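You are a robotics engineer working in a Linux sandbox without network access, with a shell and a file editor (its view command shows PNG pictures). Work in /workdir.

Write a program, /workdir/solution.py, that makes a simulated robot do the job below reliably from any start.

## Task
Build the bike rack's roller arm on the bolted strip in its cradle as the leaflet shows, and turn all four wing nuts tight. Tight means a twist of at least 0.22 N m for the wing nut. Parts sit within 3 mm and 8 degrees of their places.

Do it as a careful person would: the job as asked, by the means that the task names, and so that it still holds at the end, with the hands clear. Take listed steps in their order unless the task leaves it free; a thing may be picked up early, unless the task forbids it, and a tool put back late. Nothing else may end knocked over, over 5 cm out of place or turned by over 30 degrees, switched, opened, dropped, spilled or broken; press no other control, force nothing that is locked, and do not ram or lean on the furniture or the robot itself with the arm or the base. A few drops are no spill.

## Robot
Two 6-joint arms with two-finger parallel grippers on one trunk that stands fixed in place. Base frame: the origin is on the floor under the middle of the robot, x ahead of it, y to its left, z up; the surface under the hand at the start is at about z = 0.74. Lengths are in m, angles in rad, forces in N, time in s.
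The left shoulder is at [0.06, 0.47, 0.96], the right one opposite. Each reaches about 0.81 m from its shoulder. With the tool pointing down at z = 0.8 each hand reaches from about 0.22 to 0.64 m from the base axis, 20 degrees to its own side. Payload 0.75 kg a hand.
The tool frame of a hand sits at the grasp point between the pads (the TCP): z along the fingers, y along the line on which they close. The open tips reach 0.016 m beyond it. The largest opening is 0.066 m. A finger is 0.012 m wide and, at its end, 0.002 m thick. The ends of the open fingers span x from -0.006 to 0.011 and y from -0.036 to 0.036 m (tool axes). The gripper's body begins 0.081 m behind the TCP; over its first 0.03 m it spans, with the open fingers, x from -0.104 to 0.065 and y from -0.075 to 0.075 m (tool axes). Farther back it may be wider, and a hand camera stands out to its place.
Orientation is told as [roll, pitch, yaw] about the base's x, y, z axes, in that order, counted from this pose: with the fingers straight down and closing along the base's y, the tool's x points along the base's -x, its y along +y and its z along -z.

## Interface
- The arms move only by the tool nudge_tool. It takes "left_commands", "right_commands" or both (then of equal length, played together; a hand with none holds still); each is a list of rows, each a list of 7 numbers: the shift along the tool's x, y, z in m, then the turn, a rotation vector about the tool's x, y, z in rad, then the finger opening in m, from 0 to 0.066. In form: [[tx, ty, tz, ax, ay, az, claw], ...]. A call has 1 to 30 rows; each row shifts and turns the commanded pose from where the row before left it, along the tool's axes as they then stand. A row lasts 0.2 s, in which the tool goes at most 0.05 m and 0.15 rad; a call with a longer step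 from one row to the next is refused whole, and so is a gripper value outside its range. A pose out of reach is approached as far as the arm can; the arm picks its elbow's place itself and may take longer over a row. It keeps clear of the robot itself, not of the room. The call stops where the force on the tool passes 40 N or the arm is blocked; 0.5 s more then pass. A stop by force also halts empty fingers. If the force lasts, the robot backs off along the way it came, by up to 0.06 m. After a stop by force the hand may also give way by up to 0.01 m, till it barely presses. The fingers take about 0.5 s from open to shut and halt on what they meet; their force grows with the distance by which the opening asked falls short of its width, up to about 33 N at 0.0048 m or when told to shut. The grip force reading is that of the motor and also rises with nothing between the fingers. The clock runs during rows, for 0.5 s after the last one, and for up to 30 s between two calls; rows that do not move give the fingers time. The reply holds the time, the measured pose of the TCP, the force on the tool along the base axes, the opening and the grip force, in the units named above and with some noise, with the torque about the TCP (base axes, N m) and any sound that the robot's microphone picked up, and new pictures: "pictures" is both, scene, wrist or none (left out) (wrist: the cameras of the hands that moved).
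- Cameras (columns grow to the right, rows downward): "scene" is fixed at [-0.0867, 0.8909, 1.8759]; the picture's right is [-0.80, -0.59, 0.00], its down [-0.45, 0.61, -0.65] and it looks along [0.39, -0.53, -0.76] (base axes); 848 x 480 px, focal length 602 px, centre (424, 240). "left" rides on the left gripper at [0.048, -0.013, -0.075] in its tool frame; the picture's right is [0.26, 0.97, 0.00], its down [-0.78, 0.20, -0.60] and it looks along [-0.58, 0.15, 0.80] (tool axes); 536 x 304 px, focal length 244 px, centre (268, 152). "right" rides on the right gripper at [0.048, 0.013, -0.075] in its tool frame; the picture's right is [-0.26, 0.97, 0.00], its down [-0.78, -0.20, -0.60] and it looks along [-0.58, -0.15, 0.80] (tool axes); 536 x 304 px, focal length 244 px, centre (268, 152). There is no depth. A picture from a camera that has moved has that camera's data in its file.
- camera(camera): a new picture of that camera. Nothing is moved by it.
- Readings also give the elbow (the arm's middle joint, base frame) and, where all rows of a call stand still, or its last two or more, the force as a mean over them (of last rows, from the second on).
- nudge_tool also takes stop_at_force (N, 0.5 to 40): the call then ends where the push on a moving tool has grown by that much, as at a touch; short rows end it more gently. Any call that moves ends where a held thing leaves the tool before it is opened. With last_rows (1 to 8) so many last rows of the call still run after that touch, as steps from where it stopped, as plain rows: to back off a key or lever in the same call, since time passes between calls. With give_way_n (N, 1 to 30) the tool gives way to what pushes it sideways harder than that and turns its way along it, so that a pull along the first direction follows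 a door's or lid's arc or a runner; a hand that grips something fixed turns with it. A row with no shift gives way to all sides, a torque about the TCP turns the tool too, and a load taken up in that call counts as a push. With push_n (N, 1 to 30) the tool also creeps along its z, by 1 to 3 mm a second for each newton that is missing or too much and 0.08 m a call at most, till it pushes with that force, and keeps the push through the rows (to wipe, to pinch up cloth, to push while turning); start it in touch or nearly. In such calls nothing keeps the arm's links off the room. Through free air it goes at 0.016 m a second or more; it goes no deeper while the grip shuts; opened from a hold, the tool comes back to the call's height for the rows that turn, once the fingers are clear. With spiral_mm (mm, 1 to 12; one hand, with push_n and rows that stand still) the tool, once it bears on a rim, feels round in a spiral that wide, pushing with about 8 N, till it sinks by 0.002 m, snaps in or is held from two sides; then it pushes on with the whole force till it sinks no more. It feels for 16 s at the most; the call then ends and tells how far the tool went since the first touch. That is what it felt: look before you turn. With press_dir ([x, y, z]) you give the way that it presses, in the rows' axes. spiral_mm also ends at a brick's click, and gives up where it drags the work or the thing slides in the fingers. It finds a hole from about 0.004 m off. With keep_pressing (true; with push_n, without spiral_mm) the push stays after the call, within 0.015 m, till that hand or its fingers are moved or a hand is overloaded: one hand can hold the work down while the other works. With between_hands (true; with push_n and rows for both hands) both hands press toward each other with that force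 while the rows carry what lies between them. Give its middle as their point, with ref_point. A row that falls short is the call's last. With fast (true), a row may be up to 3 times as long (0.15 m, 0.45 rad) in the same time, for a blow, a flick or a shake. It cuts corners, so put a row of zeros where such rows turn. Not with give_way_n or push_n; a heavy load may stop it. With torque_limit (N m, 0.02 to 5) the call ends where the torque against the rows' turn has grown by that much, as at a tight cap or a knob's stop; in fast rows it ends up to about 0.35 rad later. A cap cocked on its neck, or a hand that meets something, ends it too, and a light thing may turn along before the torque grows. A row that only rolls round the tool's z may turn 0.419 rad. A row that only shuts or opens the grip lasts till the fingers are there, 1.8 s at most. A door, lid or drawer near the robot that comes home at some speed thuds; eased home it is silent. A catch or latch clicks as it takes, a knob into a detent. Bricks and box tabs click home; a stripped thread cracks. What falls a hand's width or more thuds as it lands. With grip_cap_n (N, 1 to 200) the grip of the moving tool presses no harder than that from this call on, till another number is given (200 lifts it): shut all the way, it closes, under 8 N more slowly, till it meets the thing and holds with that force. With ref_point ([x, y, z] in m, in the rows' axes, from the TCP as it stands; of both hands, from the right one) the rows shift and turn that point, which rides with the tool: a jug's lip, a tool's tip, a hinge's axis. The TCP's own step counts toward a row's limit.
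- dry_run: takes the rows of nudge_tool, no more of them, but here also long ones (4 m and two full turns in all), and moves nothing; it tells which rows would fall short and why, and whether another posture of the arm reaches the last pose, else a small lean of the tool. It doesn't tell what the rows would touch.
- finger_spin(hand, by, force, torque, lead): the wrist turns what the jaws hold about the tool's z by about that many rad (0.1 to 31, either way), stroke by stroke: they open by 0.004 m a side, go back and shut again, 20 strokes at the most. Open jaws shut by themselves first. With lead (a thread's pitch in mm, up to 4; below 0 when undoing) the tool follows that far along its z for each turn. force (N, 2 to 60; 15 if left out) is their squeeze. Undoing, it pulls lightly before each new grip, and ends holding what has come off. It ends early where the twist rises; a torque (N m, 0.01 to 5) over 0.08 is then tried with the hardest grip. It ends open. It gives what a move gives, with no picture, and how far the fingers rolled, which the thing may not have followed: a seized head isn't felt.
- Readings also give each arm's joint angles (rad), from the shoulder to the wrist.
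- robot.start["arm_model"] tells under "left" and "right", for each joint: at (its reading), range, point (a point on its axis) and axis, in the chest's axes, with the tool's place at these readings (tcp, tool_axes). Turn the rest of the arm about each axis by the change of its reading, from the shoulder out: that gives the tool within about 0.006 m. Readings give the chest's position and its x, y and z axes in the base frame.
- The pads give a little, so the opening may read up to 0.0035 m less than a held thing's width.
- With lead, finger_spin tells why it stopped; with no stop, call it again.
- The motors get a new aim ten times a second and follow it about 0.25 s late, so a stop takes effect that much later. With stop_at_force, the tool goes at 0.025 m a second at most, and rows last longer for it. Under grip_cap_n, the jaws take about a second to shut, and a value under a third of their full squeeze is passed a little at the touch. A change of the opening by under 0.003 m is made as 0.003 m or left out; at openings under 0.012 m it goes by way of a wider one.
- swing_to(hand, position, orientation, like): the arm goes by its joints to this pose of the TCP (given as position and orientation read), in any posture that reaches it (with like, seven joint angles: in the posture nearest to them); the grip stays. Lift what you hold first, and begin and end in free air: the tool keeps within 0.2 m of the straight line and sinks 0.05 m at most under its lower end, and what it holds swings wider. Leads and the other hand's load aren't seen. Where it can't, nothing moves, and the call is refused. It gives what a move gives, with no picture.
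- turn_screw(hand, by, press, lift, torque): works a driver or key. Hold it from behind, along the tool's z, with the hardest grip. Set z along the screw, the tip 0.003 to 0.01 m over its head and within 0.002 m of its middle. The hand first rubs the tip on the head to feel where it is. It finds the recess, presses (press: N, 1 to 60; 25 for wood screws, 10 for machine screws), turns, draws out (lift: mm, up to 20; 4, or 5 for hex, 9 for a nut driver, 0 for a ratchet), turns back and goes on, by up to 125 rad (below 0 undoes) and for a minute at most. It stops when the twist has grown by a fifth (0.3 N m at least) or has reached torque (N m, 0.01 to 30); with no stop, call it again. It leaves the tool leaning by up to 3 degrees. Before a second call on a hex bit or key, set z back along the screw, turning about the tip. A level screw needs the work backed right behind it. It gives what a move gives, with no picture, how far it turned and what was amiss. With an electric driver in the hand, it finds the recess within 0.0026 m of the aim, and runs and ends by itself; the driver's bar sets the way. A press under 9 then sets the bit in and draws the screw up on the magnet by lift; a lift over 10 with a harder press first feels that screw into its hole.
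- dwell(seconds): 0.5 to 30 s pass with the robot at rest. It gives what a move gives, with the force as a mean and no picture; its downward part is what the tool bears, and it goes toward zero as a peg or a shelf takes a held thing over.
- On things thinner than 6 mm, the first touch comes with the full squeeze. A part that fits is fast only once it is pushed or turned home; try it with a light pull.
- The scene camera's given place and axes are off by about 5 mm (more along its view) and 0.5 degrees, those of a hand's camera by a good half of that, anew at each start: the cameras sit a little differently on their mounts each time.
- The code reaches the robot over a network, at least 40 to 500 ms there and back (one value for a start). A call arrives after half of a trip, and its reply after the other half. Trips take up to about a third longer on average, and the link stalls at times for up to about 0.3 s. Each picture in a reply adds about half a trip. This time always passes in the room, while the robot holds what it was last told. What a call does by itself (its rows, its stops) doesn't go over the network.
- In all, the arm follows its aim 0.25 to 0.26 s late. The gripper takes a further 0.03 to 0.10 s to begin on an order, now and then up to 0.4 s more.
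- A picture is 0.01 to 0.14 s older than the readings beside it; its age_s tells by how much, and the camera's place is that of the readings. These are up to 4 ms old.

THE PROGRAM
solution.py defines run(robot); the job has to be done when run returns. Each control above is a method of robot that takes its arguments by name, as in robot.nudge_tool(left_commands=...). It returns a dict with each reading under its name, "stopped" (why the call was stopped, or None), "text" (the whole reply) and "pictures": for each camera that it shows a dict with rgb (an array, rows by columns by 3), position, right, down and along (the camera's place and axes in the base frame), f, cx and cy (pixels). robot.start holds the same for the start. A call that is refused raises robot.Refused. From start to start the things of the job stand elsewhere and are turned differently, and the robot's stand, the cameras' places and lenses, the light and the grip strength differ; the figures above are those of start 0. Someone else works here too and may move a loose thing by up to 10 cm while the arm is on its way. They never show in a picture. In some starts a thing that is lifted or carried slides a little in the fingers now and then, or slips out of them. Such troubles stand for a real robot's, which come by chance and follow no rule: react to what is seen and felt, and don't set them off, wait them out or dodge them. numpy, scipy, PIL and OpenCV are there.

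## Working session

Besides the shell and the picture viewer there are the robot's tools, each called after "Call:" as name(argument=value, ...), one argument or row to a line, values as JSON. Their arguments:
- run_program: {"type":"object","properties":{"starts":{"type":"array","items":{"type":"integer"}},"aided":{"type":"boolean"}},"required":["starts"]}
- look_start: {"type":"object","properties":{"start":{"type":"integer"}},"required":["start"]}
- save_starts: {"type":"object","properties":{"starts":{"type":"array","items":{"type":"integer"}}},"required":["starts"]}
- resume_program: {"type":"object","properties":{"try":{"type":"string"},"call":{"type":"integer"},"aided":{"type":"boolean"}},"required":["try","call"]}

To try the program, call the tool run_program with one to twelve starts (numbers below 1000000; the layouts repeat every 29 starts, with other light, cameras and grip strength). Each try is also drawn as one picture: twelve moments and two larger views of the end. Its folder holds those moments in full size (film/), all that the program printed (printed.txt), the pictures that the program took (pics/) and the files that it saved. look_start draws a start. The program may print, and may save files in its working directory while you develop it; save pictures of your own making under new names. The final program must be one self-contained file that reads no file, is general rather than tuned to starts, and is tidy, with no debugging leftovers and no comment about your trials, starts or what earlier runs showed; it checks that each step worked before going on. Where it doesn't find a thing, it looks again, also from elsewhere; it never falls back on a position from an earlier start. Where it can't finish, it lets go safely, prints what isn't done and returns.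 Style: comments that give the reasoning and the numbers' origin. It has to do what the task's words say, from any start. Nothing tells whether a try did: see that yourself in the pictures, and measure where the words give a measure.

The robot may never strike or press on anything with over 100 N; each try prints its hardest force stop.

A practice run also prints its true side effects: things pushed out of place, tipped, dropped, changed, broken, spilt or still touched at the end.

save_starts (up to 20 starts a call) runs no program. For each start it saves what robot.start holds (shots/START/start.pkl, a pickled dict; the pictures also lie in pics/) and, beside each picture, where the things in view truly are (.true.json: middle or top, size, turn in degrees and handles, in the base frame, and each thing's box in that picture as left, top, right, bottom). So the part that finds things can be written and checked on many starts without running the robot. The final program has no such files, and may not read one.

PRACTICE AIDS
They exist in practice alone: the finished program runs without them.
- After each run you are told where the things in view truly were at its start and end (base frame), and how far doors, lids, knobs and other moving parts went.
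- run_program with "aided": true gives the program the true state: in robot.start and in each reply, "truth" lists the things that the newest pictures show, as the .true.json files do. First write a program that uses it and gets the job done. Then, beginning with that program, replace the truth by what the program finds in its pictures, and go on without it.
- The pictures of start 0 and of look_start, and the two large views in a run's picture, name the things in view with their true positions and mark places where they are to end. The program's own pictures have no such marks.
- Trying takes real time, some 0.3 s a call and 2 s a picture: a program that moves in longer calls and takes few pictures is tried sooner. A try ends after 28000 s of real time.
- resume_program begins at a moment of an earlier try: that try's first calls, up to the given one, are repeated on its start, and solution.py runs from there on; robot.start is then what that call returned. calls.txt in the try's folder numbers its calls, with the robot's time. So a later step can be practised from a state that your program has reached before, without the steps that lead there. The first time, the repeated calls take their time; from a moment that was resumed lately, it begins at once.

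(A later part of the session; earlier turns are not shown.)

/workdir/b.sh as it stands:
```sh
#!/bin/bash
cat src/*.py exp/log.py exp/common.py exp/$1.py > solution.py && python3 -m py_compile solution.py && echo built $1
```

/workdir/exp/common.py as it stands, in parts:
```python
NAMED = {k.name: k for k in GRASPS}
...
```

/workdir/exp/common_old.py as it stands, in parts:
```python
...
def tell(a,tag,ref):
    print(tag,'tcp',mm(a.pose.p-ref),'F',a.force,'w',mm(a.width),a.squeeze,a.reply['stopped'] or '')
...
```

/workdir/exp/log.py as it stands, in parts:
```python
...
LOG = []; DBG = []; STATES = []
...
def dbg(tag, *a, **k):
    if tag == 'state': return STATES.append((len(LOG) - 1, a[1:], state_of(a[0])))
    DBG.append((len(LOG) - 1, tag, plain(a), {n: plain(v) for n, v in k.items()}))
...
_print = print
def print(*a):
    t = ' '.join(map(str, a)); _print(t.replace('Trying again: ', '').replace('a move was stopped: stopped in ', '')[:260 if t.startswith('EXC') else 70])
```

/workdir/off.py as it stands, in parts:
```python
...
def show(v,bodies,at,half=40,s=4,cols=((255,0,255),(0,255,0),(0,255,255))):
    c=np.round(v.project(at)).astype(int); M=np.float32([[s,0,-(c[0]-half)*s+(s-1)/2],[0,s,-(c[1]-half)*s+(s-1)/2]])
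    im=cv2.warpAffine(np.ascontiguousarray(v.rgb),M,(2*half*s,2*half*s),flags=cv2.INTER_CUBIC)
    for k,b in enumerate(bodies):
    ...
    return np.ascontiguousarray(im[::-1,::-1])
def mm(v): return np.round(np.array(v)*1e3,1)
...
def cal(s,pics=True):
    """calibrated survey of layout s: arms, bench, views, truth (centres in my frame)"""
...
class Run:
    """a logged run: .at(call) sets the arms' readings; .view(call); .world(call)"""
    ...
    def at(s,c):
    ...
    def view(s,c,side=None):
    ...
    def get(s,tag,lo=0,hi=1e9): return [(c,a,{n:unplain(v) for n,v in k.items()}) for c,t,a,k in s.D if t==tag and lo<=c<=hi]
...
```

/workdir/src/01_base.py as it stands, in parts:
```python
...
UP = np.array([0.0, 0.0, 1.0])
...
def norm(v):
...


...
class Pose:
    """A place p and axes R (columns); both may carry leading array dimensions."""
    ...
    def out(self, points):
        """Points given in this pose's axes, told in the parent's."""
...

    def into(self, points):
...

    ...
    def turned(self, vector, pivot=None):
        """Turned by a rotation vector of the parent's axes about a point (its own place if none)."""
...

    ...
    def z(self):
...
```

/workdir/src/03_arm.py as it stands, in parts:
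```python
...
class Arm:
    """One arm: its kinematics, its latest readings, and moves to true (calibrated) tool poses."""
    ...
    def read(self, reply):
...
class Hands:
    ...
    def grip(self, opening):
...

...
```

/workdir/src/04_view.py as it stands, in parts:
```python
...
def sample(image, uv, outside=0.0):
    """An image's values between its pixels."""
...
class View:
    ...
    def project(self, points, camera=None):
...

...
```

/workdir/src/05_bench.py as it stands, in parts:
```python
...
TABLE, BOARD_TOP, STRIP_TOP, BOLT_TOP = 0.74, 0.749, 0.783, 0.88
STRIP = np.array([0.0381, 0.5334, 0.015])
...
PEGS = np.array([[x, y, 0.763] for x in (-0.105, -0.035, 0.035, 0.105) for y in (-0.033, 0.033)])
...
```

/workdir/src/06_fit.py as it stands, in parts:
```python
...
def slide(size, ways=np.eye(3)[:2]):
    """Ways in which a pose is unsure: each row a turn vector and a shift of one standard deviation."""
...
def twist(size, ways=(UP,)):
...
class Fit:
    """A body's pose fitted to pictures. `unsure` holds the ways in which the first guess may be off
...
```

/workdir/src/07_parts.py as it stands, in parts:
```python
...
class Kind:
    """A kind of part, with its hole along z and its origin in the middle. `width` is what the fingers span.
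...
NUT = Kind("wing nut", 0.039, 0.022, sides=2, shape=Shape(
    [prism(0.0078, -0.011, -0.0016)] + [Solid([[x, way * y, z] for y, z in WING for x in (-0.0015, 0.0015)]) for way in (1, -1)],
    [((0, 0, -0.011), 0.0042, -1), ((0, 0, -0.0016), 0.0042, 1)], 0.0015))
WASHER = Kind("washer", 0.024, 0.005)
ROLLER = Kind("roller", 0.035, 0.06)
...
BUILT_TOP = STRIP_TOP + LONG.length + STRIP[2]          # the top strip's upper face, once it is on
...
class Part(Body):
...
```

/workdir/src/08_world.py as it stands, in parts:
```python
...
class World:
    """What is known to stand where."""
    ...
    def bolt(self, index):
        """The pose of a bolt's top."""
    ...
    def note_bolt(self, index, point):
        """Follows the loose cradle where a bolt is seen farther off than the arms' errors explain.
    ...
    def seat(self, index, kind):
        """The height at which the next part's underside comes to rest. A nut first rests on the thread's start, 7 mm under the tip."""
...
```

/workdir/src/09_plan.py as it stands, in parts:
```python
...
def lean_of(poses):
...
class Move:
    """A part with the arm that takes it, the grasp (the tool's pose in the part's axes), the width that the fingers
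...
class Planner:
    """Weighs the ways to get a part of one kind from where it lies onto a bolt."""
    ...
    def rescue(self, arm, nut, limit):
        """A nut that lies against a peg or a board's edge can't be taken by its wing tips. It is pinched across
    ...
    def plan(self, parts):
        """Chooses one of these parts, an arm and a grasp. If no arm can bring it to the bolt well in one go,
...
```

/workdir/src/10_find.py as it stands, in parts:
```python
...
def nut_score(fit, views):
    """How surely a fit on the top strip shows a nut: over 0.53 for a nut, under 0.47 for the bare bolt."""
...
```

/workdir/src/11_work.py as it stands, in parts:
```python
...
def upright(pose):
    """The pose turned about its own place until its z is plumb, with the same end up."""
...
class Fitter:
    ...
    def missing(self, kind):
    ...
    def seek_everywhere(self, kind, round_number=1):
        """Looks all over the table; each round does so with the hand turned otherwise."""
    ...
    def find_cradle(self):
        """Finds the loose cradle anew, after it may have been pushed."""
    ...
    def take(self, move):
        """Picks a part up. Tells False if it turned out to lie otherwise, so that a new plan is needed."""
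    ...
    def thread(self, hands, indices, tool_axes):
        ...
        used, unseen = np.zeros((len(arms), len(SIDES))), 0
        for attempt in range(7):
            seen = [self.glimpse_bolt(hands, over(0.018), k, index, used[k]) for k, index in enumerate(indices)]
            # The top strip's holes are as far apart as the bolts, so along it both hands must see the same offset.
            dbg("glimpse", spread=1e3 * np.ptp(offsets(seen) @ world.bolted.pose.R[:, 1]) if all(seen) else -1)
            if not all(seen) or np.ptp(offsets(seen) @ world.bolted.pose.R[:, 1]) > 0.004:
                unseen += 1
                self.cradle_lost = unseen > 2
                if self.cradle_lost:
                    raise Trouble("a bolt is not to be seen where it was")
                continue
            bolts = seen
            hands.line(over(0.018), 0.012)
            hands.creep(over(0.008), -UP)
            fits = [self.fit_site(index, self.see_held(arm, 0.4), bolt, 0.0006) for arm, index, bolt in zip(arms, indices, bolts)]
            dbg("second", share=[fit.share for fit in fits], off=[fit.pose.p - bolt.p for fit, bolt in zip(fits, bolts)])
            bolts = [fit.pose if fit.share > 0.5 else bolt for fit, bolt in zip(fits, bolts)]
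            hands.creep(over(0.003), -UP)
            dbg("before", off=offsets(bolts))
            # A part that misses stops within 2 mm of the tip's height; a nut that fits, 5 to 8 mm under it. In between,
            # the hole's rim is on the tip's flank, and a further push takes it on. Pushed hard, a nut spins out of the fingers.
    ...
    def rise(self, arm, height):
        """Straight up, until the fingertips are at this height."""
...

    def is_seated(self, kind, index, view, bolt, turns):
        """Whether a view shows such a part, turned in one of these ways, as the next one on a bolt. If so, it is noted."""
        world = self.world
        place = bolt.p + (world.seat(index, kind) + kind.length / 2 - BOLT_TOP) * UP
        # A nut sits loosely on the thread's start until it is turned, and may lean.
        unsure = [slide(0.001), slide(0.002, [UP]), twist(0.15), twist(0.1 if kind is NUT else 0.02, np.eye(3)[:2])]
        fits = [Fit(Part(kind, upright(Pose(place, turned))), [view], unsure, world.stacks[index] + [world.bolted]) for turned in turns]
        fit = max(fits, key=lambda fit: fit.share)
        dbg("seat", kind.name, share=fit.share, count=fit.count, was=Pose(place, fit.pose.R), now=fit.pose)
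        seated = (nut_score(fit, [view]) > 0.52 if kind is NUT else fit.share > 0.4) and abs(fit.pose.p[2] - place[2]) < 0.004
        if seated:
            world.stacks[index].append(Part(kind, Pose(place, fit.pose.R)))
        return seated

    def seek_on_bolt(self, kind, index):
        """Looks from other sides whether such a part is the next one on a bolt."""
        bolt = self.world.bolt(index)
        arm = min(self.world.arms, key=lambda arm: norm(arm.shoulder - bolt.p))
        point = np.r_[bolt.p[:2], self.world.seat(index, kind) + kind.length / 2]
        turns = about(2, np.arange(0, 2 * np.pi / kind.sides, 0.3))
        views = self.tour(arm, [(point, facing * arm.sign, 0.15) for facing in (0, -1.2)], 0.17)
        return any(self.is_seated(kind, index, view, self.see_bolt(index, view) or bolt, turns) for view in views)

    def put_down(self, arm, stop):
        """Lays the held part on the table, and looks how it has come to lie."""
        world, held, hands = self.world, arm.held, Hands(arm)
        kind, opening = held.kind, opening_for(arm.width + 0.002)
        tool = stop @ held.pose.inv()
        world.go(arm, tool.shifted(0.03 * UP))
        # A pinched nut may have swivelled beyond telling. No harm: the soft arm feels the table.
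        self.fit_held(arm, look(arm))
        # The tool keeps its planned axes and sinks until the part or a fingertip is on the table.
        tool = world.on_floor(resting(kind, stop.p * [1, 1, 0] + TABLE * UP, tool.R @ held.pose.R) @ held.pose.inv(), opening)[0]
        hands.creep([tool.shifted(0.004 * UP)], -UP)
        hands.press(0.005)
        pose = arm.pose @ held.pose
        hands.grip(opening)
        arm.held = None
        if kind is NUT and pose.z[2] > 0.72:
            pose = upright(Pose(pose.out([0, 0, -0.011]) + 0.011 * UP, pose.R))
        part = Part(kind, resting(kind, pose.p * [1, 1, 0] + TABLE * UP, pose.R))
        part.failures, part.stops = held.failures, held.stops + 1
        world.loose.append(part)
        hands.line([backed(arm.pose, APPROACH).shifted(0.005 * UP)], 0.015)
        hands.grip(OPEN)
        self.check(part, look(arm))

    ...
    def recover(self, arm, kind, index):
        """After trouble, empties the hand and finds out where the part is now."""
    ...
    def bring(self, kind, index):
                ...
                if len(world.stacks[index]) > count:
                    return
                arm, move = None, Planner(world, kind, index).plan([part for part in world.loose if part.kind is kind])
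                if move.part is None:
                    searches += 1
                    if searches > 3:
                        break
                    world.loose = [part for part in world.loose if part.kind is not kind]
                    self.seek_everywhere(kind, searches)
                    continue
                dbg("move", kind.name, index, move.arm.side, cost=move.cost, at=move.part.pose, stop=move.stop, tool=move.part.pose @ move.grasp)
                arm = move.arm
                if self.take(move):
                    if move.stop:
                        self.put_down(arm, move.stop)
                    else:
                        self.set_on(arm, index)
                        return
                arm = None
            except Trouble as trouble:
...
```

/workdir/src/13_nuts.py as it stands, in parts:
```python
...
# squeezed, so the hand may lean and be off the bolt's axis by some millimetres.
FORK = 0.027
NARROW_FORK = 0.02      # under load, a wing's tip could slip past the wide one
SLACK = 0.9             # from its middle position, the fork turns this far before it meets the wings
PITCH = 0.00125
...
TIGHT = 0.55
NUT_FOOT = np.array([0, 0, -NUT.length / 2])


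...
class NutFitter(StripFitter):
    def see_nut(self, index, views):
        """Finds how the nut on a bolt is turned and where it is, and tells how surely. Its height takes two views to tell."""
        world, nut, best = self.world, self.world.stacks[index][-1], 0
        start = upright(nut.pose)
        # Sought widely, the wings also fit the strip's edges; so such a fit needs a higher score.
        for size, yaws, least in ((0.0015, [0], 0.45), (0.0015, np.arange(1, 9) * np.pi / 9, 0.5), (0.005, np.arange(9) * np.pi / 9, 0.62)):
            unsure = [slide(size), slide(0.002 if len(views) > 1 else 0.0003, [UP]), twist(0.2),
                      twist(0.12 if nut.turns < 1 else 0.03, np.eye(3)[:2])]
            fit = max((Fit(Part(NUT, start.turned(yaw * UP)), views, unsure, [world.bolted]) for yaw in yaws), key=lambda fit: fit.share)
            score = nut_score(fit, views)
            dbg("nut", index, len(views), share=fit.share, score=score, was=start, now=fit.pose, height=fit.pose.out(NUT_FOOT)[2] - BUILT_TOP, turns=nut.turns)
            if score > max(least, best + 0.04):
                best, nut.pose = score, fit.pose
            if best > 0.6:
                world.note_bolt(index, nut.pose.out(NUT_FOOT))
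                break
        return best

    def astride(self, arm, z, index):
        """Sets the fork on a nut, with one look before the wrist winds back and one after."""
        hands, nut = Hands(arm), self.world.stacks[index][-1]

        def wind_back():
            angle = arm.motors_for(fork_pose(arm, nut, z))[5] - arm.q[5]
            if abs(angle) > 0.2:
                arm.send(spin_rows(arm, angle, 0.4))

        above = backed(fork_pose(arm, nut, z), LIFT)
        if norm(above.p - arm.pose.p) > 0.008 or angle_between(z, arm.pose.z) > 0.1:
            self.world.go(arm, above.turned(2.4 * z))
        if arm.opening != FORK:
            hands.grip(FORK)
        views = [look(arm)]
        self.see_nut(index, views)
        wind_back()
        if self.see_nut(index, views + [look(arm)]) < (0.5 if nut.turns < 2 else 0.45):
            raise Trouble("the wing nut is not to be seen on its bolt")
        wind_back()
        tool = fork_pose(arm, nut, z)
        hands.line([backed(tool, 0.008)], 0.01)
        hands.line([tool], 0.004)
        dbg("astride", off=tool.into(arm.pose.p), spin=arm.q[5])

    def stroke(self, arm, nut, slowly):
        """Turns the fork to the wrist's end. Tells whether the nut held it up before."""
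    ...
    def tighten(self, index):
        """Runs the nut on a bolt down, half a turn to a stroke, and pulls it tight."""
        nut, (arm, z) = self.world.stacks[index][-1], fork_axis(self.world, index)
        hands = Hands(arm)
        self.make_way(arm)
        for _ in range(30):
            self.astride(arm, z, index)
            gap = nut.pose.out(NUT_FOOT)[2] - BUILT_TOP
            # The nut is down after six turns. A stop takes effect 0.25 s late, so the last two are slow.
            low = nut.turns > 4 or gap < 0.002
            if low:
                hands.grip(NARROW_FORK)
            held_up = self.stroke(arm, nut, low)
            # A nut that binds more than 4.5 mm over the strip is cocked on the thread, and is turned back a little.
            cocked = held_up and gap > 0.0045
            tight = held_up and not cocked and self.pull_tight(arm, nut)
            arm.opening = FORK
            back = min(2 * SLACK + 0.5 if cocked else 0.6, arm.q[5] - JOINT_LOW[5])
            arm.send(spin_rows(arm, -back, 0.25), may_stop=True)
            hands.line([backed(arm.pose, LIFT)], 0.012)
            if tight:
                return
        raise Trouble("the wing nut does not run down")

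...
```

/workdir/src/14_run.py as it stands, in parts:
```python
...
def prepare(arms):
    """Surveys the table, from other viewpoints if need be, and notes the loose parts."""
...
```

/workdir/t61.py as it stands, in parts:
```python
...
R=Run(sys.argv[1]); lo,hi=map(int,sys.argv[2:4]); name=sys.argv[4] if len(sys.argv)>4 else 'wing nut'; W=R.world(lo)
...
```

```bash
cd /workdir && python3 - <<'EOF'
def sub(f,a,b,n=1):
    s=open(f).read(); assert s.count(a)==n,(f,a,s.count(a)); open(f,'w').write(s.replace(a,b))
K='src/11_work.py'
s=open(K).read()
i=s.index('    def is_seated(self'); j=s.index('    def seek_on_bolt(self')
s=s[:i]+'''    def fit_nut(self, index, guess, views, height, lean):
        """How surely some views show a nut on a bolt (0: not at all), and its pose. `height` and `lean` tell how unsure those are."""
        world, best, pose = self.world, 0, guess
        unsure = [slide(0.0015), slide(height, [UP]), twist(0.2), twist(lean, np.eye(3)[:2])]
        yaws, pivot = np.arange(9) * np.pi / 9, np.r_[guess.p[:2], STRIP_TOP - STRIP[2]]
        # The bolted strip can rock in its cradle by 0.1 rad. Sought that widely, the wings also fit the strip's edges,
        # so such a fit needs a higher score.
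        for rocks, turns, least in (([0], [0], 0.45), ([0], yaws[1:], 0.5), ((-0.1, -0.066, -0.033, 0.033, 0.066, 0.1), yaws, 0.6)):
            starts = [guess.turned(yaw * UP).turned(rock * world.bolted.pose.R[:, 1], pivot) for yaw in turns for rock in rocks]
            fit = max((Fit(Part(NUT, start), views, unsure, [world.bolted]) for start in starts), key=lambda fit: fit.share)
            score = nut_score(fit, views) * (abs(fit.pose.p[2] - guess.p[2]) < 0.005)
            dbg("nut", index, len(views), share=fit.share, score=score, was=guess, now=fit.pose, height=fit.pose.out(NUT_FOOT)[2] - BUILT_TOP)
            if score > max(least, best + 0.04):
                best, pose = score, fit.pose
            if best > 0.6:
                world.note_bolt(index, pose.out(NUT_FOOT))
                break
        return best, pose

    def is_seated(self, kind, index, view, bolt, turns):
        """Whether a view shows such a part, turned in one of these ways, as the next one on a bolt. If so, it is noted."""
        world = self.world
        place = bolt.p + (world.seat(index, kind) + kind.length / 2 - BOLT_TOP) * UP
        starts = [upright(Pose(place, turned)) for turned in turns]
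        if kind is NUT:         # it sits loosely on the thread's start until it is turned, and may lean
            score, pose = self.fit_nut(index, starts[0], [view], 0.002, 0.1)
            seated, place = score > 0.52, np.r_[pose.p[:2], place[2]]
        else:
            unsure = [slide(0.001), slide(0.002, [UP]), twist(0.15), twist(0.02, np.eye(3)[:2])]
            fit = max((Fit(Part(kind, start), [view], unsure, world.stacks[index] + [world.bolted]) for start in starts), key=lambda fit: fit.share)
            dbg("seat", kind.name, share=fit.share, count=fit.count, was=Pose(place, fit.pose.R), now=fit.pose)
            seated, pose = fit.share > 0.4 and abs(fit.pose.p[2] - place[2]) < 0.004, fit.pose
        if seated:
            world.stacks[index].append(Part(kind, Pose(place, pose.R)))
        return seated

'''+s[j:]
open(K,'w').write(s)
sub(K,'''                if self.cradle_lost:
                    self.find_cradle()
                if len(world''','''                if self.cradle_lost:
                    self.find_cradle()
                    if self.missing(kind):
                        self.seek_on_bolt(kind, index)
                if len(world''')
sub(K,'''                    self.seek_everywhere(kind, searches)
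''','''                    self.seek_everywhere(kind, searches)
                    # A part that is nowhere on the table may be on the bolt after all, and this elsewhere than was thought.
                    self.cradle_lost = not any(part.kind is kind for part in world.loose)
''')
N='src/13_nuts.py'
s=open(N).read()
i=s.index('    def see_nut(self'); j=s.index('    def astride(self')
s=s[:i]+'''    def see_nut(self, index, views):
        """Finds how the nut on a bolt is turned and where it is, and tells how surely. Its height takes two views to tell."""
        nut = self.world.stacks[index][-1]
        score, nut.pose = self.fit_nut(index, upright(nut.pose), views, 0.002 if len(views) > 1 else 0.0003, 0.12 if nut.turns < 1 else 0.03)
        return score

'''+s[j:]
open(N,'w').write(s)
sub(N,"NUT_FOOT = np.array([0, 0, -NUT.length / 2])\n","")
sub('src/07_parts.py',"WASHER = Kind(","NUT_FOOT = np.array([0, 0, -NUT.length / 2])\nWASHER = Kind(")
sub(K,"pose.out([0, 0, -0.011]) + 0.011 * UP","pose.out(NUT_FOOT) - NUT_FOOT")
sub(N,'''            if abs(angle) > 0.2:
''','''            if abs(angle) > 0.2:
                self.rise(arm, nut.pose.p[2] + NUT.length / 2 + 0.006)
''')
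sub(N,'''FORK = 0.027
NARROW_FORK = 0.02      # under load, a wing's tip could slip past the wide one
SLACK = 0.9 ''','''FORK = 0.027            # while it comes down
NARROW_FORK = 0.021     # while it turns: a wing's tip could slip past the wide one
SLACK = 0.72''')
sub(N,'''            low = nut.turns > 4 or gap < 0.002
            if low:
                hands.grip(NARROW_FORK)
            held_up = self.stroke(arm, nut, low)
''','''            hands.grip(NARROW_FORK)
            held_up = self.stroke(arm, nut, nut.turns > 4 or gap < 0.002)
''')
EOF
cat exp/e17.py
```

```text
def main(robot):
    for k in range(4):
        r=robot.dwell(seconds=15); T=[t for t in r['truth'] if t['name']=='wing nut' and t['centre'][2]>.8]
        _print(round(r['left_width']*1e3,1),[(t['centre'],t['yaw'],t['tilt']) for t in T])
        if k==0: robot.camera(camera='left')
    L=pickle.load(open('/workdir/runs/026_start7/log.pkl','rb'))
    r=robot.nudge_tool(**L[471][1]); _print(r['left_width'],r['stopped'])
```

```bash
cd /workdir && cat > exp/e18.py <<'EOF'
def main(robot):
    F=prepare([Arm(robot, s) for s in ('left','right')]); W=F.world
    dbg('state',W,'x'); line=''
    for first in [p for p in W.loose if p.kind is NUT]:
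        nut=first; line+=' |'
        for k in range(6):
            P=Planner(W,NUT,1); move=Move(9)
            if k==0 and nut.pose.z[2]<.9: move=min((P.rescue(a,nut,9) for a in W.arms),key=lambda m:m.cost)
            if not move.part: move=P.plan([nut])
            if not move.part: line+=' none'; break
            if not move.stop: line+=' OK'; break
            line+=' %s%d'%('W' if move.width<.02 else 'T',len(LOG))
            dbg("move", NUT.name, 1, move.arm.side, cost=move.cost, at=move.part.pose, stop=move.stop, tool=move.part.pose @ move.grasp)
            before=[p for p in W.loose if p is not nut]
            try:
                if F.take(move): F.put_down(move.arm,move.stop)
                else: line+='?'
            except Trouble as t:
                line+='!'; dbg('trouble',str(t)); F.recover(move.arm,NUT,1)
            new=[p for p in W.loose if p.kind is NUT and p not in before]
            if not new: line+=' lost'; break
            nut=new[0]
    _print(line)
EOF
./b.sh e18
```

```text
built e18
```

Call:
run_program(
  starts=[3,4,7,10],
  aided=true,
)

```text
start 3: the program ran to its end; ended at 488 s after 277 calls; force stops 0; side effects: none; picture: runs/028_start3/film.png
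truly, at the start (base frame, m): top strip middle [0.63, 0.063, 0.768], turned -84.0 degrees; rack roller middle [0.6, 0.387, 0.779], turned -90.0 degrees; nylon washer middle [0.46, 0.387, 0.759], turned -90.0 degrees; nylon washer middle [0.46, 0.453, 0.759], turned -90.0 degrees; short spacer middle [0.408, 0.281, 0.754], turned 114.0 degrees; rack roller middle [0.617, -0.316, 0.779], turned -5.0 degrees; nylon washer middle [0.46, -0.327, 0.759], turned -90.0 degrees; nylon washer middle [0.46, -0.393, 0.759], turned -90.0 degrees; short spacer middle [0.53, -0.327, 0.763], turned -90.0 degrees; rope pulley middle [0.558, -0.414, 0.756], turned 16.0 degrees; long spacer middle [0.668, 0.539, 0.758], turned -28.0 degrees; wing nut middle [0.408, 0.443, 0.757], turned -25.0 degrees; wing nut middle [0.522, 0.467, 0.757], turned -138.0 degrees; wing nut middle [0.65, -0.367, 0.748], turned 8.0 degrees; wing nut middle [0.352, -0.438, 0.748], turned -131.0 degrees; bolted strip middle [0.52, 0.03, 0.823], turned -90.0 degrees
truly, at the end (base frame, m): top strip middle [0.63, 0.063, 0.768], turned -84.0 degrees; rack roller middle [0.615, 0.386, 0.779], turned -94.0 degrees; nylon washer middle [0.475, 0.388, 0.759], turned -91.0 degrees; nylon washer middle [0.476, 0.453, 0.759], turned -87.0 degrees; short spacer middle [0.408, 0.281, 0.754], turned 114.0 degrees; rack roller middle [0.618, -0.316, 0.779], turned -5.0 degrees; nylon washer middle [0.46, -0.327, 0.759], turned -90.0 degrees; nylon washer middle [0.461, -0.393, 0.759], turned -90.0 degrees; short spacer middle [0.53, -0.327, 0.763], turned -90.0 degrees; rope pulley middle [0.559, -0.414, 0.756], turned 16.0 degrees; long spacer middle [0.668, 0.539, 0.758], turned -28.0 degrees; wing nut middle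 [0.356, 0.173, 0.751], turned 147.0 degrees; right peg board middle [0.496, -0.36, 0.752], turned -90.0 degrees; bolted strip middle [0.52, 0.03, 0.823], turned -90.0 degrees; arm cradle middle [0.52, 0.03, 0.76], turned -90.0 degrees; left peg board middle [0.509, 0.42, 0.751], turned -91.0 degrees
 | W67! W94 T121 OK | W146? T164 OK | W190 OK | W217 T247! T262? none

start 4: the program ran to its end; ended at 478 s after 277 calls; force stops 0; side effects: none; picture: runs/028_start4/film.png
truly, at the start (base frame, m): top strip middle [0.623, 0.107, 0.768], turned -87.0 degrees; rack roller middle [0.426, 0.385, 0.77], turned -80.0 degrees; nylon washer middle [0.46, 0.487, 0.759], turned -90.0 degrees; nylon washer middle [0.46, 0.553, 0.759], turned -90.0 degrees; short spacer middle [0.586, 0.449, 0.76], turned 106.0 degrees; rack roller middle [0.38, -0.187, 0.779], turned -1.0 degrees; nylon washer middle [0.468, -0.218, 0.759], turned -92.0 degrees; nylon washer middle [0.465, -0.284, 0.759], turned -92.0 degrees; short spacer middle [0.518, -0.197, 0.763], turned -179.0 degrees; rope pulley middle [0.364, -0.25, 0.756], turned -108.0 degrees; long spacer middle [0.535, 0.56, 0.784], turned 26.0 degrees; wing nut middle [0.546, 0.504, 0.757], turned 170.0 degrees; wing nut middle [0.39, 0.553, 0.76], turned -180.0 degrees; wing nut middle [0.655, -0.3, 0.748], turned -54.0 degrees; wing nut middle [0.398, -0.319, 0.75], turned 178.0 degrees; left peg board middle [0.495, 0.52, 0.751], turned -90.0 degrees
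truly, at the end (base frame, m): top strip middle [0.623, 0.107, 0.768], turned -87.0 degrees; rack roller middle [0.426, 0.385, 0.77], turned -80.0 degrees; nylon washer middle [0.458, 0.487, 0.759], turned -90.0 degrees; nylon washer middle [0.459, 0.553, 0.759], turned -90.0 degrees; short spacer middle [0.585, 0.449, 0.76], turned 108.0 degrees; rack roller middle [0.38, -0.187, 0.779], turned -1.0 degrees; nylon washer middle [0.468, -0.218, 0.759], turned -92.0 degrees; nylon washer middle [0.465, -0.284, 0.759], turned -92.0 degrees; short spacer middle [0.518, -0.197, 0.763], turned -179.0 degrees; rope pulley middle [0.363, -0.25, 0.756], turned -108.0 degrees; long spacer middle [0.533, 0.56, 0.784], turned 26.0 degrees; wing nut middle [0.392, 0.208, 0.751], turned 54.0 degrees; wing nut middle [0.389, 0.553, 0.76], turned -180.0 degrees; wing nut middle [0.405, -0.047, 0.751], turned -73.0 degrees; wing nut middle [0.406, 0.029, 0.751], turned 132.0 degrees; bolted strip middle [0.52, 0.13, 0.823], turned -90.0 degrees
 | W65 T93! T107? OK | OK | W122 T150 OK | W177 W204 T231! T246? W261? OK

start 7: the program ran to its end; ended at 583 s after 322 calls; force stops 0; side effects: none; picture: runs/028_start7/film.png
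truly, at the start (base frame, m): top strip middle [0.579, 0.104, 0.768], turned -89.0 degrees; rack roller middle [0.386, 0.339, 0.77], turned 15.0 degrees; nylon washer middle [0.395, 0.424, 0.759], turned -89.0 degrees; nylon washer middle [0.394, 0.49, 0.759], turned -89.0 degrees; short spacer middle [0.514, 0.422, 0.763], turned -99.0 degrees; rack roller middle [0.578, -0.29, 0.779], turned -90.0 degrees; nylon washer middle [0.438, -0.291, 0.759], turned -90.0 degrees; nylon washer middle [0.438, -0.357, 0.759], turned -90.0 degrees; short spacer middle [0.508, -0.291, 0.763], turned -90.0 degrees; rope pulley middle [0.508, -0.357, 0.764], turned -90.0 degrees; long spacer middle [0.463, 0.5, 0.784], turned 124.0 degrees; wing nut middle [0.276, 0.403, 0.748], turned 39.0 degrees; wing nut middle [0.335, 0.47, 0.757], turned -122.0 degrees; wing nut middle [0.597, -0.357, 0.757], turned -23.0 degrees; wing nut middle [0.326, -0.302, 0.748], turned 75.0 degrees; bolted strip middle [0.47, 0.08, 0.823], turned -90.0 degrees
truly, at the end (base frame, m): top strip middle [0.579, 0.104, 0.768], turned -89.0 degrees; rack roller middle [0.386, 0.339, 0.77], turned 15.0 degrees; nylon washer middle [0.396, 0.424, 0.759], turned -89.0 degrees; nylon washer middle [0.394, 0.49, 0.759], turned -89.0 degrees; short spacer middle [0.515, 0.422, 0.763], turned -99.0 degrees; rack roller middle [0.582, -0.28, 0.779], turned -84.0 degrees; nylon washer middle [0.443, -0.289, 0.759], turned -88.0 degrees; nylon washer middle [0.447, -0.355, 0.759], turned -88.0 degrees; short spacer middle [0.513, -0.286, 0.763], turned -88.0 degrees; rope pulley middle [0.516, -0.352, 0.764], turned -88.0 degrees; long spacer middle [0.463, 0.5, 0.784], turned 124.0 degrees; wing nut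 middle [0.359, 0.034, 0.751], turned 6.0 degrees; wing nut middle [0.312, -0.021, 0.751], turned -42.0 degrees; wing nut middle [0.594, -0.315, 0.76], turned 105.0 degrees; wing nut middle [0.312, 0.125, 0.751], turned -163.0 degrees; bolted strip middle [0.47, 0.08, 0.823], turned -90.0 degrees
 | W67 W92 T115 OK | W139! W166? W170! W182! W195! W206? | W212 T241 OK | W268 T296 OK

start 10: the program ran to its end; ended at 457 s after 275 calls; force stops 0; side effects: none; picture: runs/028_start10/film.png
truly, at the start (base frame, m): top strip middle [0.623, 0.072, 0.768], turned -85.0 degrees; rack roller middle [0.429, 0.317, 0.77], turned -139.0 degrees; nylon washer middle [0.46, 0.387, 0.759], turned -90.0 degrees; nylon washer middle [0.46, 0.453, 0.759], turned -90.0 degrees; short spacer middle [0.414, 0.244, 0.754], turned 116.0 degrees; rack roller middle [0.626, -0.333, 0.779], turned 23.0 degrees; nylon washer middle [0.46, -0.322, 0.759], turned -95.0 degrees; nylon washer middle [0.454, -0.388, 0.759], turned -95.0 degrees; short spacer middle [0.623, -0.413, 0.763], turned -92.0 degrees; rope pulley middle [0.506, -0.427, 0.755], turned -175.0 degrees; long spacer middle [0.618, 0.443, 0.784], turned 168.0 degrees; wing nut middle [0.339, 0.369, 0.748], turned 2.0 degrees; wing nut middle [0.397, 0.406, 0.757], turned 44.0 degrees; wing nut middle [0.392, -0.29, 0.753], turned 104.0 degrees; wing nut middle [0.378, -0.406, 0.757], turned -152.0 degrees; bolted strip middle [0.52, 0.03, 0.823], turned -90.0 degrees
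truly, at the end (base frame, m): top strip middle [0.623, 0.072, 0.768], turned -85.0 degrees; rack roller middle [0.429, 0.317, 0.77], turned -139.0 degrees; nylon washer middle [0.46, 0.387, 0.759], turned -90.0 degrees; nylon washer middle [0.46, 0.453, 0.759], turned -90.0 degrees; short spacer middle [0.414, 0.244, 0.754], turned 116.0 degrees; rack roller middle [0.626, -0.333, 0.779], turned 24.0 degrees; nylon washer middle [0.459, -0.324, 0.759], turned -94.0 degrees; nylon washer middle [0.454, -0.39, 0.759], turned -94.0 degrees; short spacer middle [0.623, -0.413, 0.763], turned -92.0 degrees; rope pulley middle [0.507, -0.43, 0.754], turned -174.0 degrees; long spacer middle [0.618, 0.442, 0.784], turned 168.0 degrees; wing nut middle [0.411, -0.013, 0.751], turned -5.0 degrees; wing nut middle [0.348, 0.157, 0.751], turned 64.0 degrees; wing nut middle [0.411, -0.109, 0.751], turned -45.0 degrees; wing nut middle [0.358, -0.153, 0.751], turned 98.0 degrees; bolted strip middle [0.52, 0.03, 0.823], turned -90.0 degrees
 | W67 T104 OK | W131 T158! T174? OK | W189 T216! T231? OK | W247 OK
```

```bash
cd /workdir && for s in 3 4 7 10; do echo == $s; python3 d.py 028_start$s trouble | cut -c1-120; done; python3 d.py 028_start3 all 60 95 | cut -c1-220; cat t61.py; cat t47.py
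```

```text
== 3
79 trouble the wing nut has slipped out of the left hand
260 trouble the fingers closed to 0.0095 m on a wing nut
== 4
105 trouble the fingers closed to 0.0025 m on a wing nut
244 trouble the fingers closed to 0.0025 m on a wing nut
== 7
151 trouble the wing nut has slipped out of the right hand
180 trouble the fingers closed to 0.0024 m on a wing nut
192 trouble the fingers closed to 0.0024 m on a wing nut
204 trouble the fingers closed to 0.0024 m on a wing nut
== 10
172 trouble the fingers closed to 0.0026 m on a wing nut
229 trouble the fingers closed to 0.0026 m on a wing nut
66 move wing nut 1 left cost=4.50 at=[0.521 0.468 0.757]t90 stop=[0.360 0.180 0.748]t90 tool=[0.530 0.482 0.767]t180
69 arrived off=[3.7 0.2 1.6]
70 recognise wing nut scores=0.70 0.66 shares=0.70 0.69 now=[-1.8 -0.4 -0.0][-0 1 0] [-1.6 -0.5 0.8][-0 1 0]
77 at grasp off=[-0.5 -0.6 1.4] tool=[0.528 0.482 0.766]t179
78 closed width=[8.5] expected=[10.0]
79 trouble the wing nut has slipped out of the left hand
83 arrived off=[0.1 0.1 0.4]
86 arrived off=[0.7 0.6 0.7]
89 arrived off=[-0.8 1.5 -1.7]
92 arrived off=[-0.3 0.6 1.5]
93 move wing nut 1 left cost=4.94 at=[0.517 0.415 0.755]t118 stop=[0.360 0.180 0.747]t112 tool=[0.501 0.417 0.767]t170
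# t61 RUN lo hi name : arm trace with the truth of the nearest such thing in the tool's axes
from off import *
import sys
R=Run(sys.argv[1]); lo,hi=map(int,sys.argv[2:4]); name=sys.argv[4] if len(sys.argv)>4 else 'wing nut'; W=R.world(lo)
for c in range(lo,hi+1):
    n,kw,r=R.L[c]
    for a in R.at(c):
        T=sorted([t for t in r.get('truth') or [] if t['name']==name],key=lambda t:norm(t['centre']-a.pose.p))[:1]
        rows=kw[a.side+'_commands']
        print(c,a.side[0],mm(a.pose.p).astype(int),'ln%.0f'%np.degrees(lean_of(a.pose)),'F',a.force.round(0).astype(int),'w%.1f/%.0f'%(a.width*1e3,rows[-1][6]*1e3),'g%.0f'%a.squeeze,'n%d'%len(rows),'P' if r.get('pictures') else '',[(mm(t['centre']).astype(int).tolist(),int(t['yaw']),t['tilt']) for t in T],r['stopped'] and r['stopped'][:30] or '',r.get('sound') or r.get('sounds') or '')
# t47.py RUN calls... : held part + bolt site overlays
from off import *
import sys
R=Run(sys.argv[1]); ims=[]; half=int(sys.argv[2]); s=int(sys.argv[3])
for c in map(int,sys.argv[4:]):
    W=R.world(c); v=R.view(c); B=[]; at=v.tool.p
    for _,a,k in R.get('bolt',c,c)[-1:]: B.append(Body(BOLT_SITES[W.strip_on][a[0]],k['now'])); at=k['now'].p
    for _,a,k in R.get('held',c,c)[-1:]:
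        kind=NAMED.get(a[0]) or STRIP_ENDS[0 if v.arm.sign>0 else 3]; B.append(Part(kind,v.tool@k['now'])); at=(at+B[-1].pose.p)/2
    im=show(v,B,at,half=half,s=s); cv2.putText(im,str(c),(4,14),0,.5,(255,255,255),1); ims.append(im)
n=max(1,1100//ims[0].shape[1])
while len(ims)%n: ims.append(0*ims[0])
cv2.imwrite('pics/v.png',np.vstack([np.hstack(ims[k:k+n]) for k in range(0,len(ims),n)])[...,::-1])
```

```bash
cd /workdir && python3 t61.py 028_start3 70 81 | cut -c1-130; cat > t72.py <<'EOF'
# t72 RUN:call ... : the view before a grasp with the fitted part and the planned fingertips
from off import *
import sys
ims=[]
for a in sys.argv[1:]:
    n,c=a.split(':'); c=int(c); R=Run(n); c0,a0,k=R.get('recognise',0,c)[-1]; R.world(c0); v=R.view(c0)
    p=k['now'][int(np.argmax(k['scores']))]; B=[Part(NAMED[a0[0]],p)]
    im=show(v,B,p.p,half=45,s=3); cv2.putText(im,'%s %d'%(n[4:],c0),(4,14),0,.5,(255,255,255),1); ims.append(im)
    g=R.get('at grasp',c0,c); T=min([t for t in v.truth if t['name'].endswith(a0[0])],key=lambda t:norm(t['centre']-p.p))
    if g:
        R.at(g[-1][0]); tool=v.arm.pose
        print(a,'tilt %d/%d'%(T['tilt'],np.degrees(np.arccos(p.z[2]))),'roll %d'%np.degrees(np.arcsin(p.R[2,1])),'z',mm(p.p[2]-.74),'lean %d'%np.degrees(lean_of(tool)),'tips in tool',mm(tool.into(p.out([[0,w*.0193,.005] for w in(1,-1)]))).tolist(),'F',v.arm.force)
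n=4
while len(ims)%n: ims.append(0*ims[0])
cv2.imwrite('pics/v.png',np.vstack([np.hstack(ims[k:k+n]) for k in range(0,len(ims),n)])[...,::-1])
EOF
python3 t72.py 028_start3:79 028_start3:260 028_start4:105 028_start4:244 028_start7:151 028_start7:180 028_start10:172 028_start10:229
```

```text
70 l [534 482 813] ln0 F [-8 -1  1] w66.0/66 g0 n1 P [([522, 467, 757], -138, 90)]  
71 l [534 482 813] ln0 F [-5 -1  3] w22.1/22 g0 n1  [([522, 467, 757], -138, 90)]  
72 l [530 482 787] ln1 F [-2  0  3] w22.1/22 g0 n4  [([522, 467, 757], -138, 90)]  
73 l [526 481 774] ln1 F [-2  0  2] w22.1/22 g0 n2  [([522, 467, 757], -138, 90)]  
74 l [526 481 768] ln1 F [-5  0  2] w22.1/22 g0 n1  [([522, 467, 757], -138, 90)]  
75 l [527 482 765] ln2 F [-7  0  3] w22.1/22 g0 n1  [([522, 467, 757], -138, 90)]  
76 l [527 482 765] ln2 F [-9  0  4] w22.1/22 g0 n1  [([522, 467, 757], -138, 90)]  
77 l [528 482 765] ln1 F [-6 -1  7] w22.1/22 g0 n1  [([520, 465, 757], -138, 90)]  
78 l [530 482 765] ln1 F [-2  0  6] w8.5/0 g33 n1  [([523, 466, 757], -144, 90)]  
79 l [532 484 781] ln1 F [-3  0 -4] w0.7/0 g33 n3  [([536, 467, 771], -86, 123)]  
80 l [533 484 781] ln1 F [ 3  1 -2] w12.9/13 g0 n1  [([518, 414, 756], 150, 117)]  
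81 l [533 484 808] ln1 F [ 4  0 -5] w12.9/13 g0 n2  [([518, 414, 756], 150, 117)]  
028_start3:79 tilt 90/89 roll 0 z 16.7 lean 1 tips in tool [[20.6, 29.7, 8.8], [-1.1, -2.2, 8.5]] F [-5.8 -1.   6.7]
028_start3:260 tilt 90/90 roll -17 z 8.0 lean 0 tips in tool [[3.3, 18.5, 15.0], [3.3, -18.3, 3.4]] F [-0.1 -1.2  0.8]
028_start4:105 tilt 90/88 roll -17 z 7.6 lean 7 tips in tool [[1.3, 18.3, 14.4], [3.1, -18.6, 3.3]] F [ 2.8 -0.3  7.4]
028_start4:244 tilt 90/90 roll -17 z 7.7 lean 7 tips in tool [[0.6, 17.5, 14.2], [2.0, -19.4, 2.7]] F [-7.2 -7.   6.3]
028_start7:151 tilt 90/88 roll 1 z 17.1 lean 0 tips in tool [[-1.0, 4.4, 8.2], [20.4, -27.7, 8.7]] F [-13.1  -2.9   3.4]
028_start7:180 tilt 0/0 roll 0 z 19.9 lean 0 tips in tool [[33.5, -1.9, 6.9], [-5.1, -2.0, 7.2]] F [-3.1 -1.7  2.5]
028_start10:172 tilt 90/87 roll 15 z 6.9 lean 7 tips in tool [[2.8, 17.2, 4.4], [1.4, -19.8, 15.2]] F [-0.5 -1.   4.1]
028_start10:229 tilt 90/90 roll -16 z 7.8 lean 7 tips in tool [[1.4, 20.2, 15.1], [2.9, -16.7, 4.1]] F [-1.7  0.5  0.5]
```

View /workdir/pics/v.png

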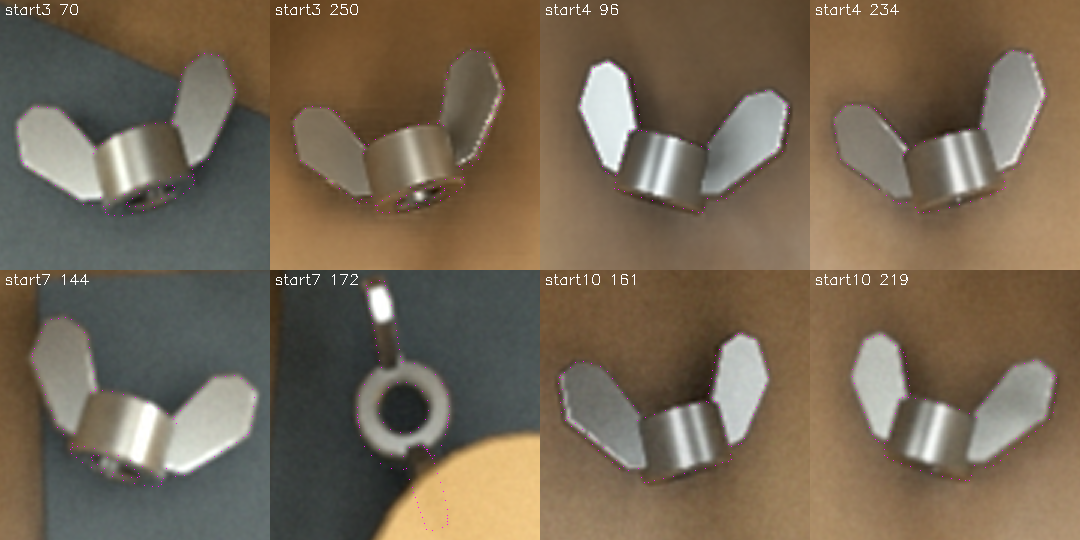

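```bash
cd /workdir && python3 t61.py 028_start7 144 153 | cut -c1-130; python3 - <<'EOF'
from off import *
ims=[]
for n,c in (('028_start3',70),('028_start7',144)):
    R=Run(n); W=R.world(c); v=R.view(c); p=R.get('recognise',c,c)[0][2]['now'][0]
    ims.append(show(v,W.boards,p.p,half=90,s=3))
cv2.imwrite('pics/v.png',np.hstack(ims)[...,::-1])
EOF
```

```text
144 r [ 608 -370  812] ln0 F [-11  -1   3] w66.0/66 g0 n1 P [([597, -357, 757], -23, 90)]  
145 r [ 608 -370  812] ln0 F [-12  -2   0] w22.1/22 g0 n1  [([597, -357, 757], -23, 90)]  
146 r [ 609 -370  785] ln0 F [-1 -1  3] w22.1/22 g0 n4  [([597, -357, 757], -23, 90)]  
147 r [ 608 -370  776] ln1 F [2 0 3] w22.1/22 g0 n2  [([597, -357, 757], -23, 90)]  
148 r [ 607 -371  770] ln1 F [3 0 3] w22.1/22 g0 n1  [([597, -357, 757], -23, 90)]  
149 r [ 605 -371  765] ln0 F [-13  -3   3] w22.1/22 g0 n1  [([597, -357, 757], -23, 90)]  
150 r [ 606 -371  766] ln0 F [-4 -1  4] w8.5/0 g33 n1  [([596, -356, 757], -19, 91)]  
151 r [ 606 -370  783] ln1 F [ 1  0 -5] w0.7/0 g33 n3  [([606, -352, 772], -76, 120)]  
152 r [ 607 -369  784] ln1 F [ 4  0 -3] w12.9/13 g0 n1  [([597, -321, 760], 107, 0)]  
153 r [ 607 -369  808] ln0 F [ 1  0 -6] w12.9/13 g0 n2  [([597, -321, 760], 107, 0)]  
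```

View /workdir/pics/v.png

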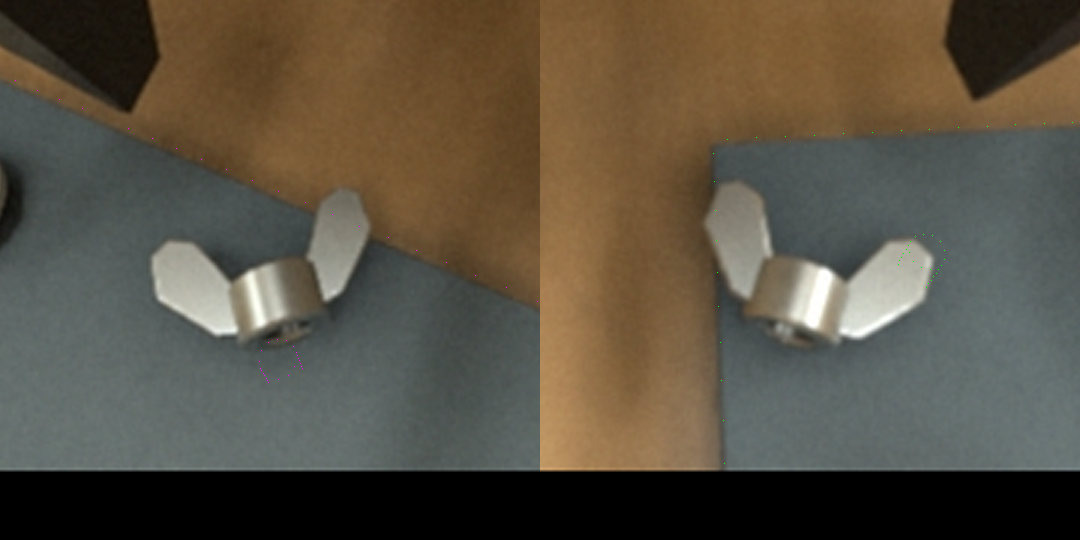

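```bash
cd /workdir; grep -l grip_cap exp/*.py bak/*/*.py 2>/dev/null; cat > t73.py <<'EOF'
from off import *
rows=[]
for s in (2,5,12,20):
    arms,B,V,T=cal(s); W=World(arms,B); ims=[]
    for b in W.boards:
        v=min(V,key=lambda v:norm(v.project(b.pose.p+.75*UP)-(268,90))+600*norm(v.camera.p-b.pose.p-.75*UP))
        g=np.stack(np.meshgrid(np.linspace(-.15,.15,500),np.linspace(.075,-.075,250),[.752]),-1)[:,:,0]
        im=np.ascontiguousarray(sample(v.rgb.astype(np.float32),v.project(b.pose.out(g.reshape(-1,3)))).reshape(250,500,3).clip(0,255).astype(np.uint8))
        for x,y,_ in PEGS: cv2.circle(im,(int((x+.15)/.3*500),int((.075-y)/.15*250)),16,(255,0,255),1)
        ims.append(im)
    rows.append(np.hstack(ims))
cv2.imwrite('pics/v.png',np.vstack(rows)[...,::-1])
EOF
python3 t73.py
```

```text
exp/e5.py
```

View /workdir/pics/v.png

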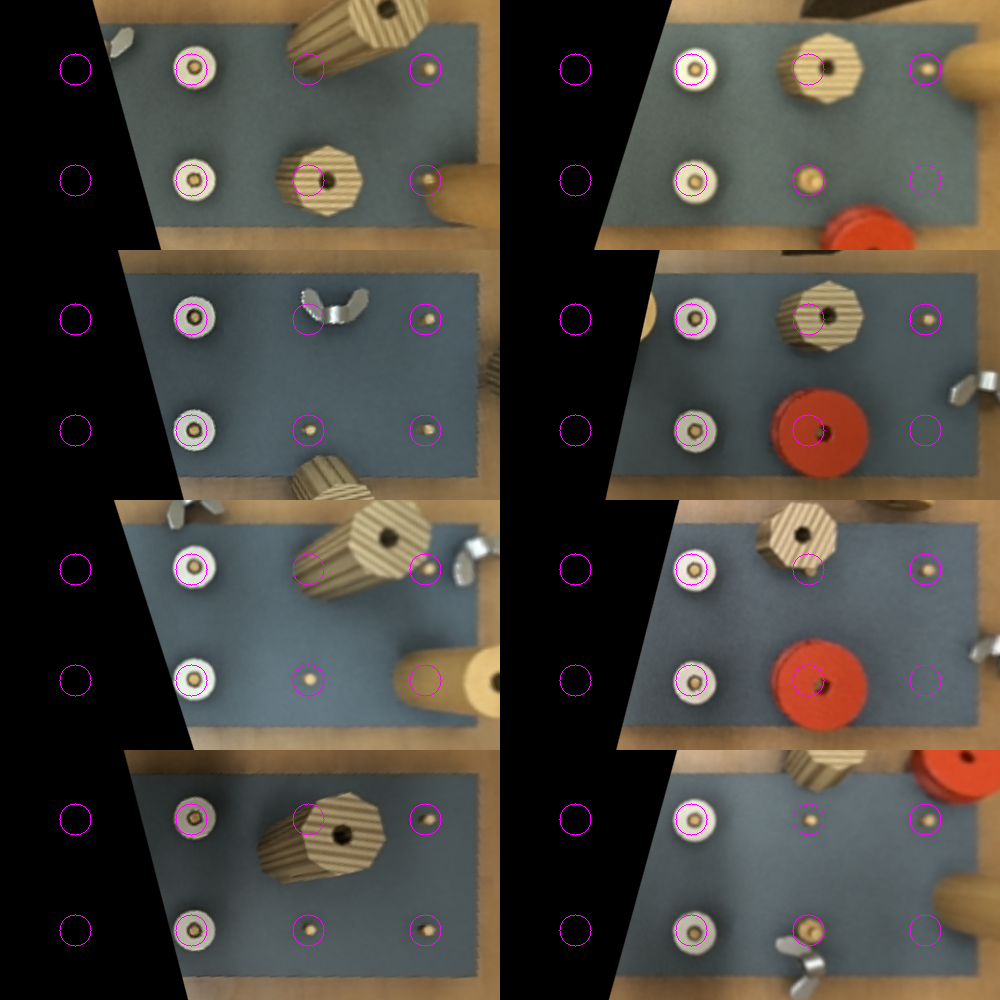

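```bash
cd /workdir && sed -i 's/b.pose.p+.75\*UP)-(268,90))+600\*norm(v.camera.p-b.pose.p-.75\*UP))/b.pose.out((-.1,0,.75)))-(268,90))+600*norm(v.camera.p-b.pose.out((-.1,0,.75))))/; s/for s in (2,5,12,20)/for s in (1,6,15)/' t73.py && python3 t73.py
```

```text
(no output)
```

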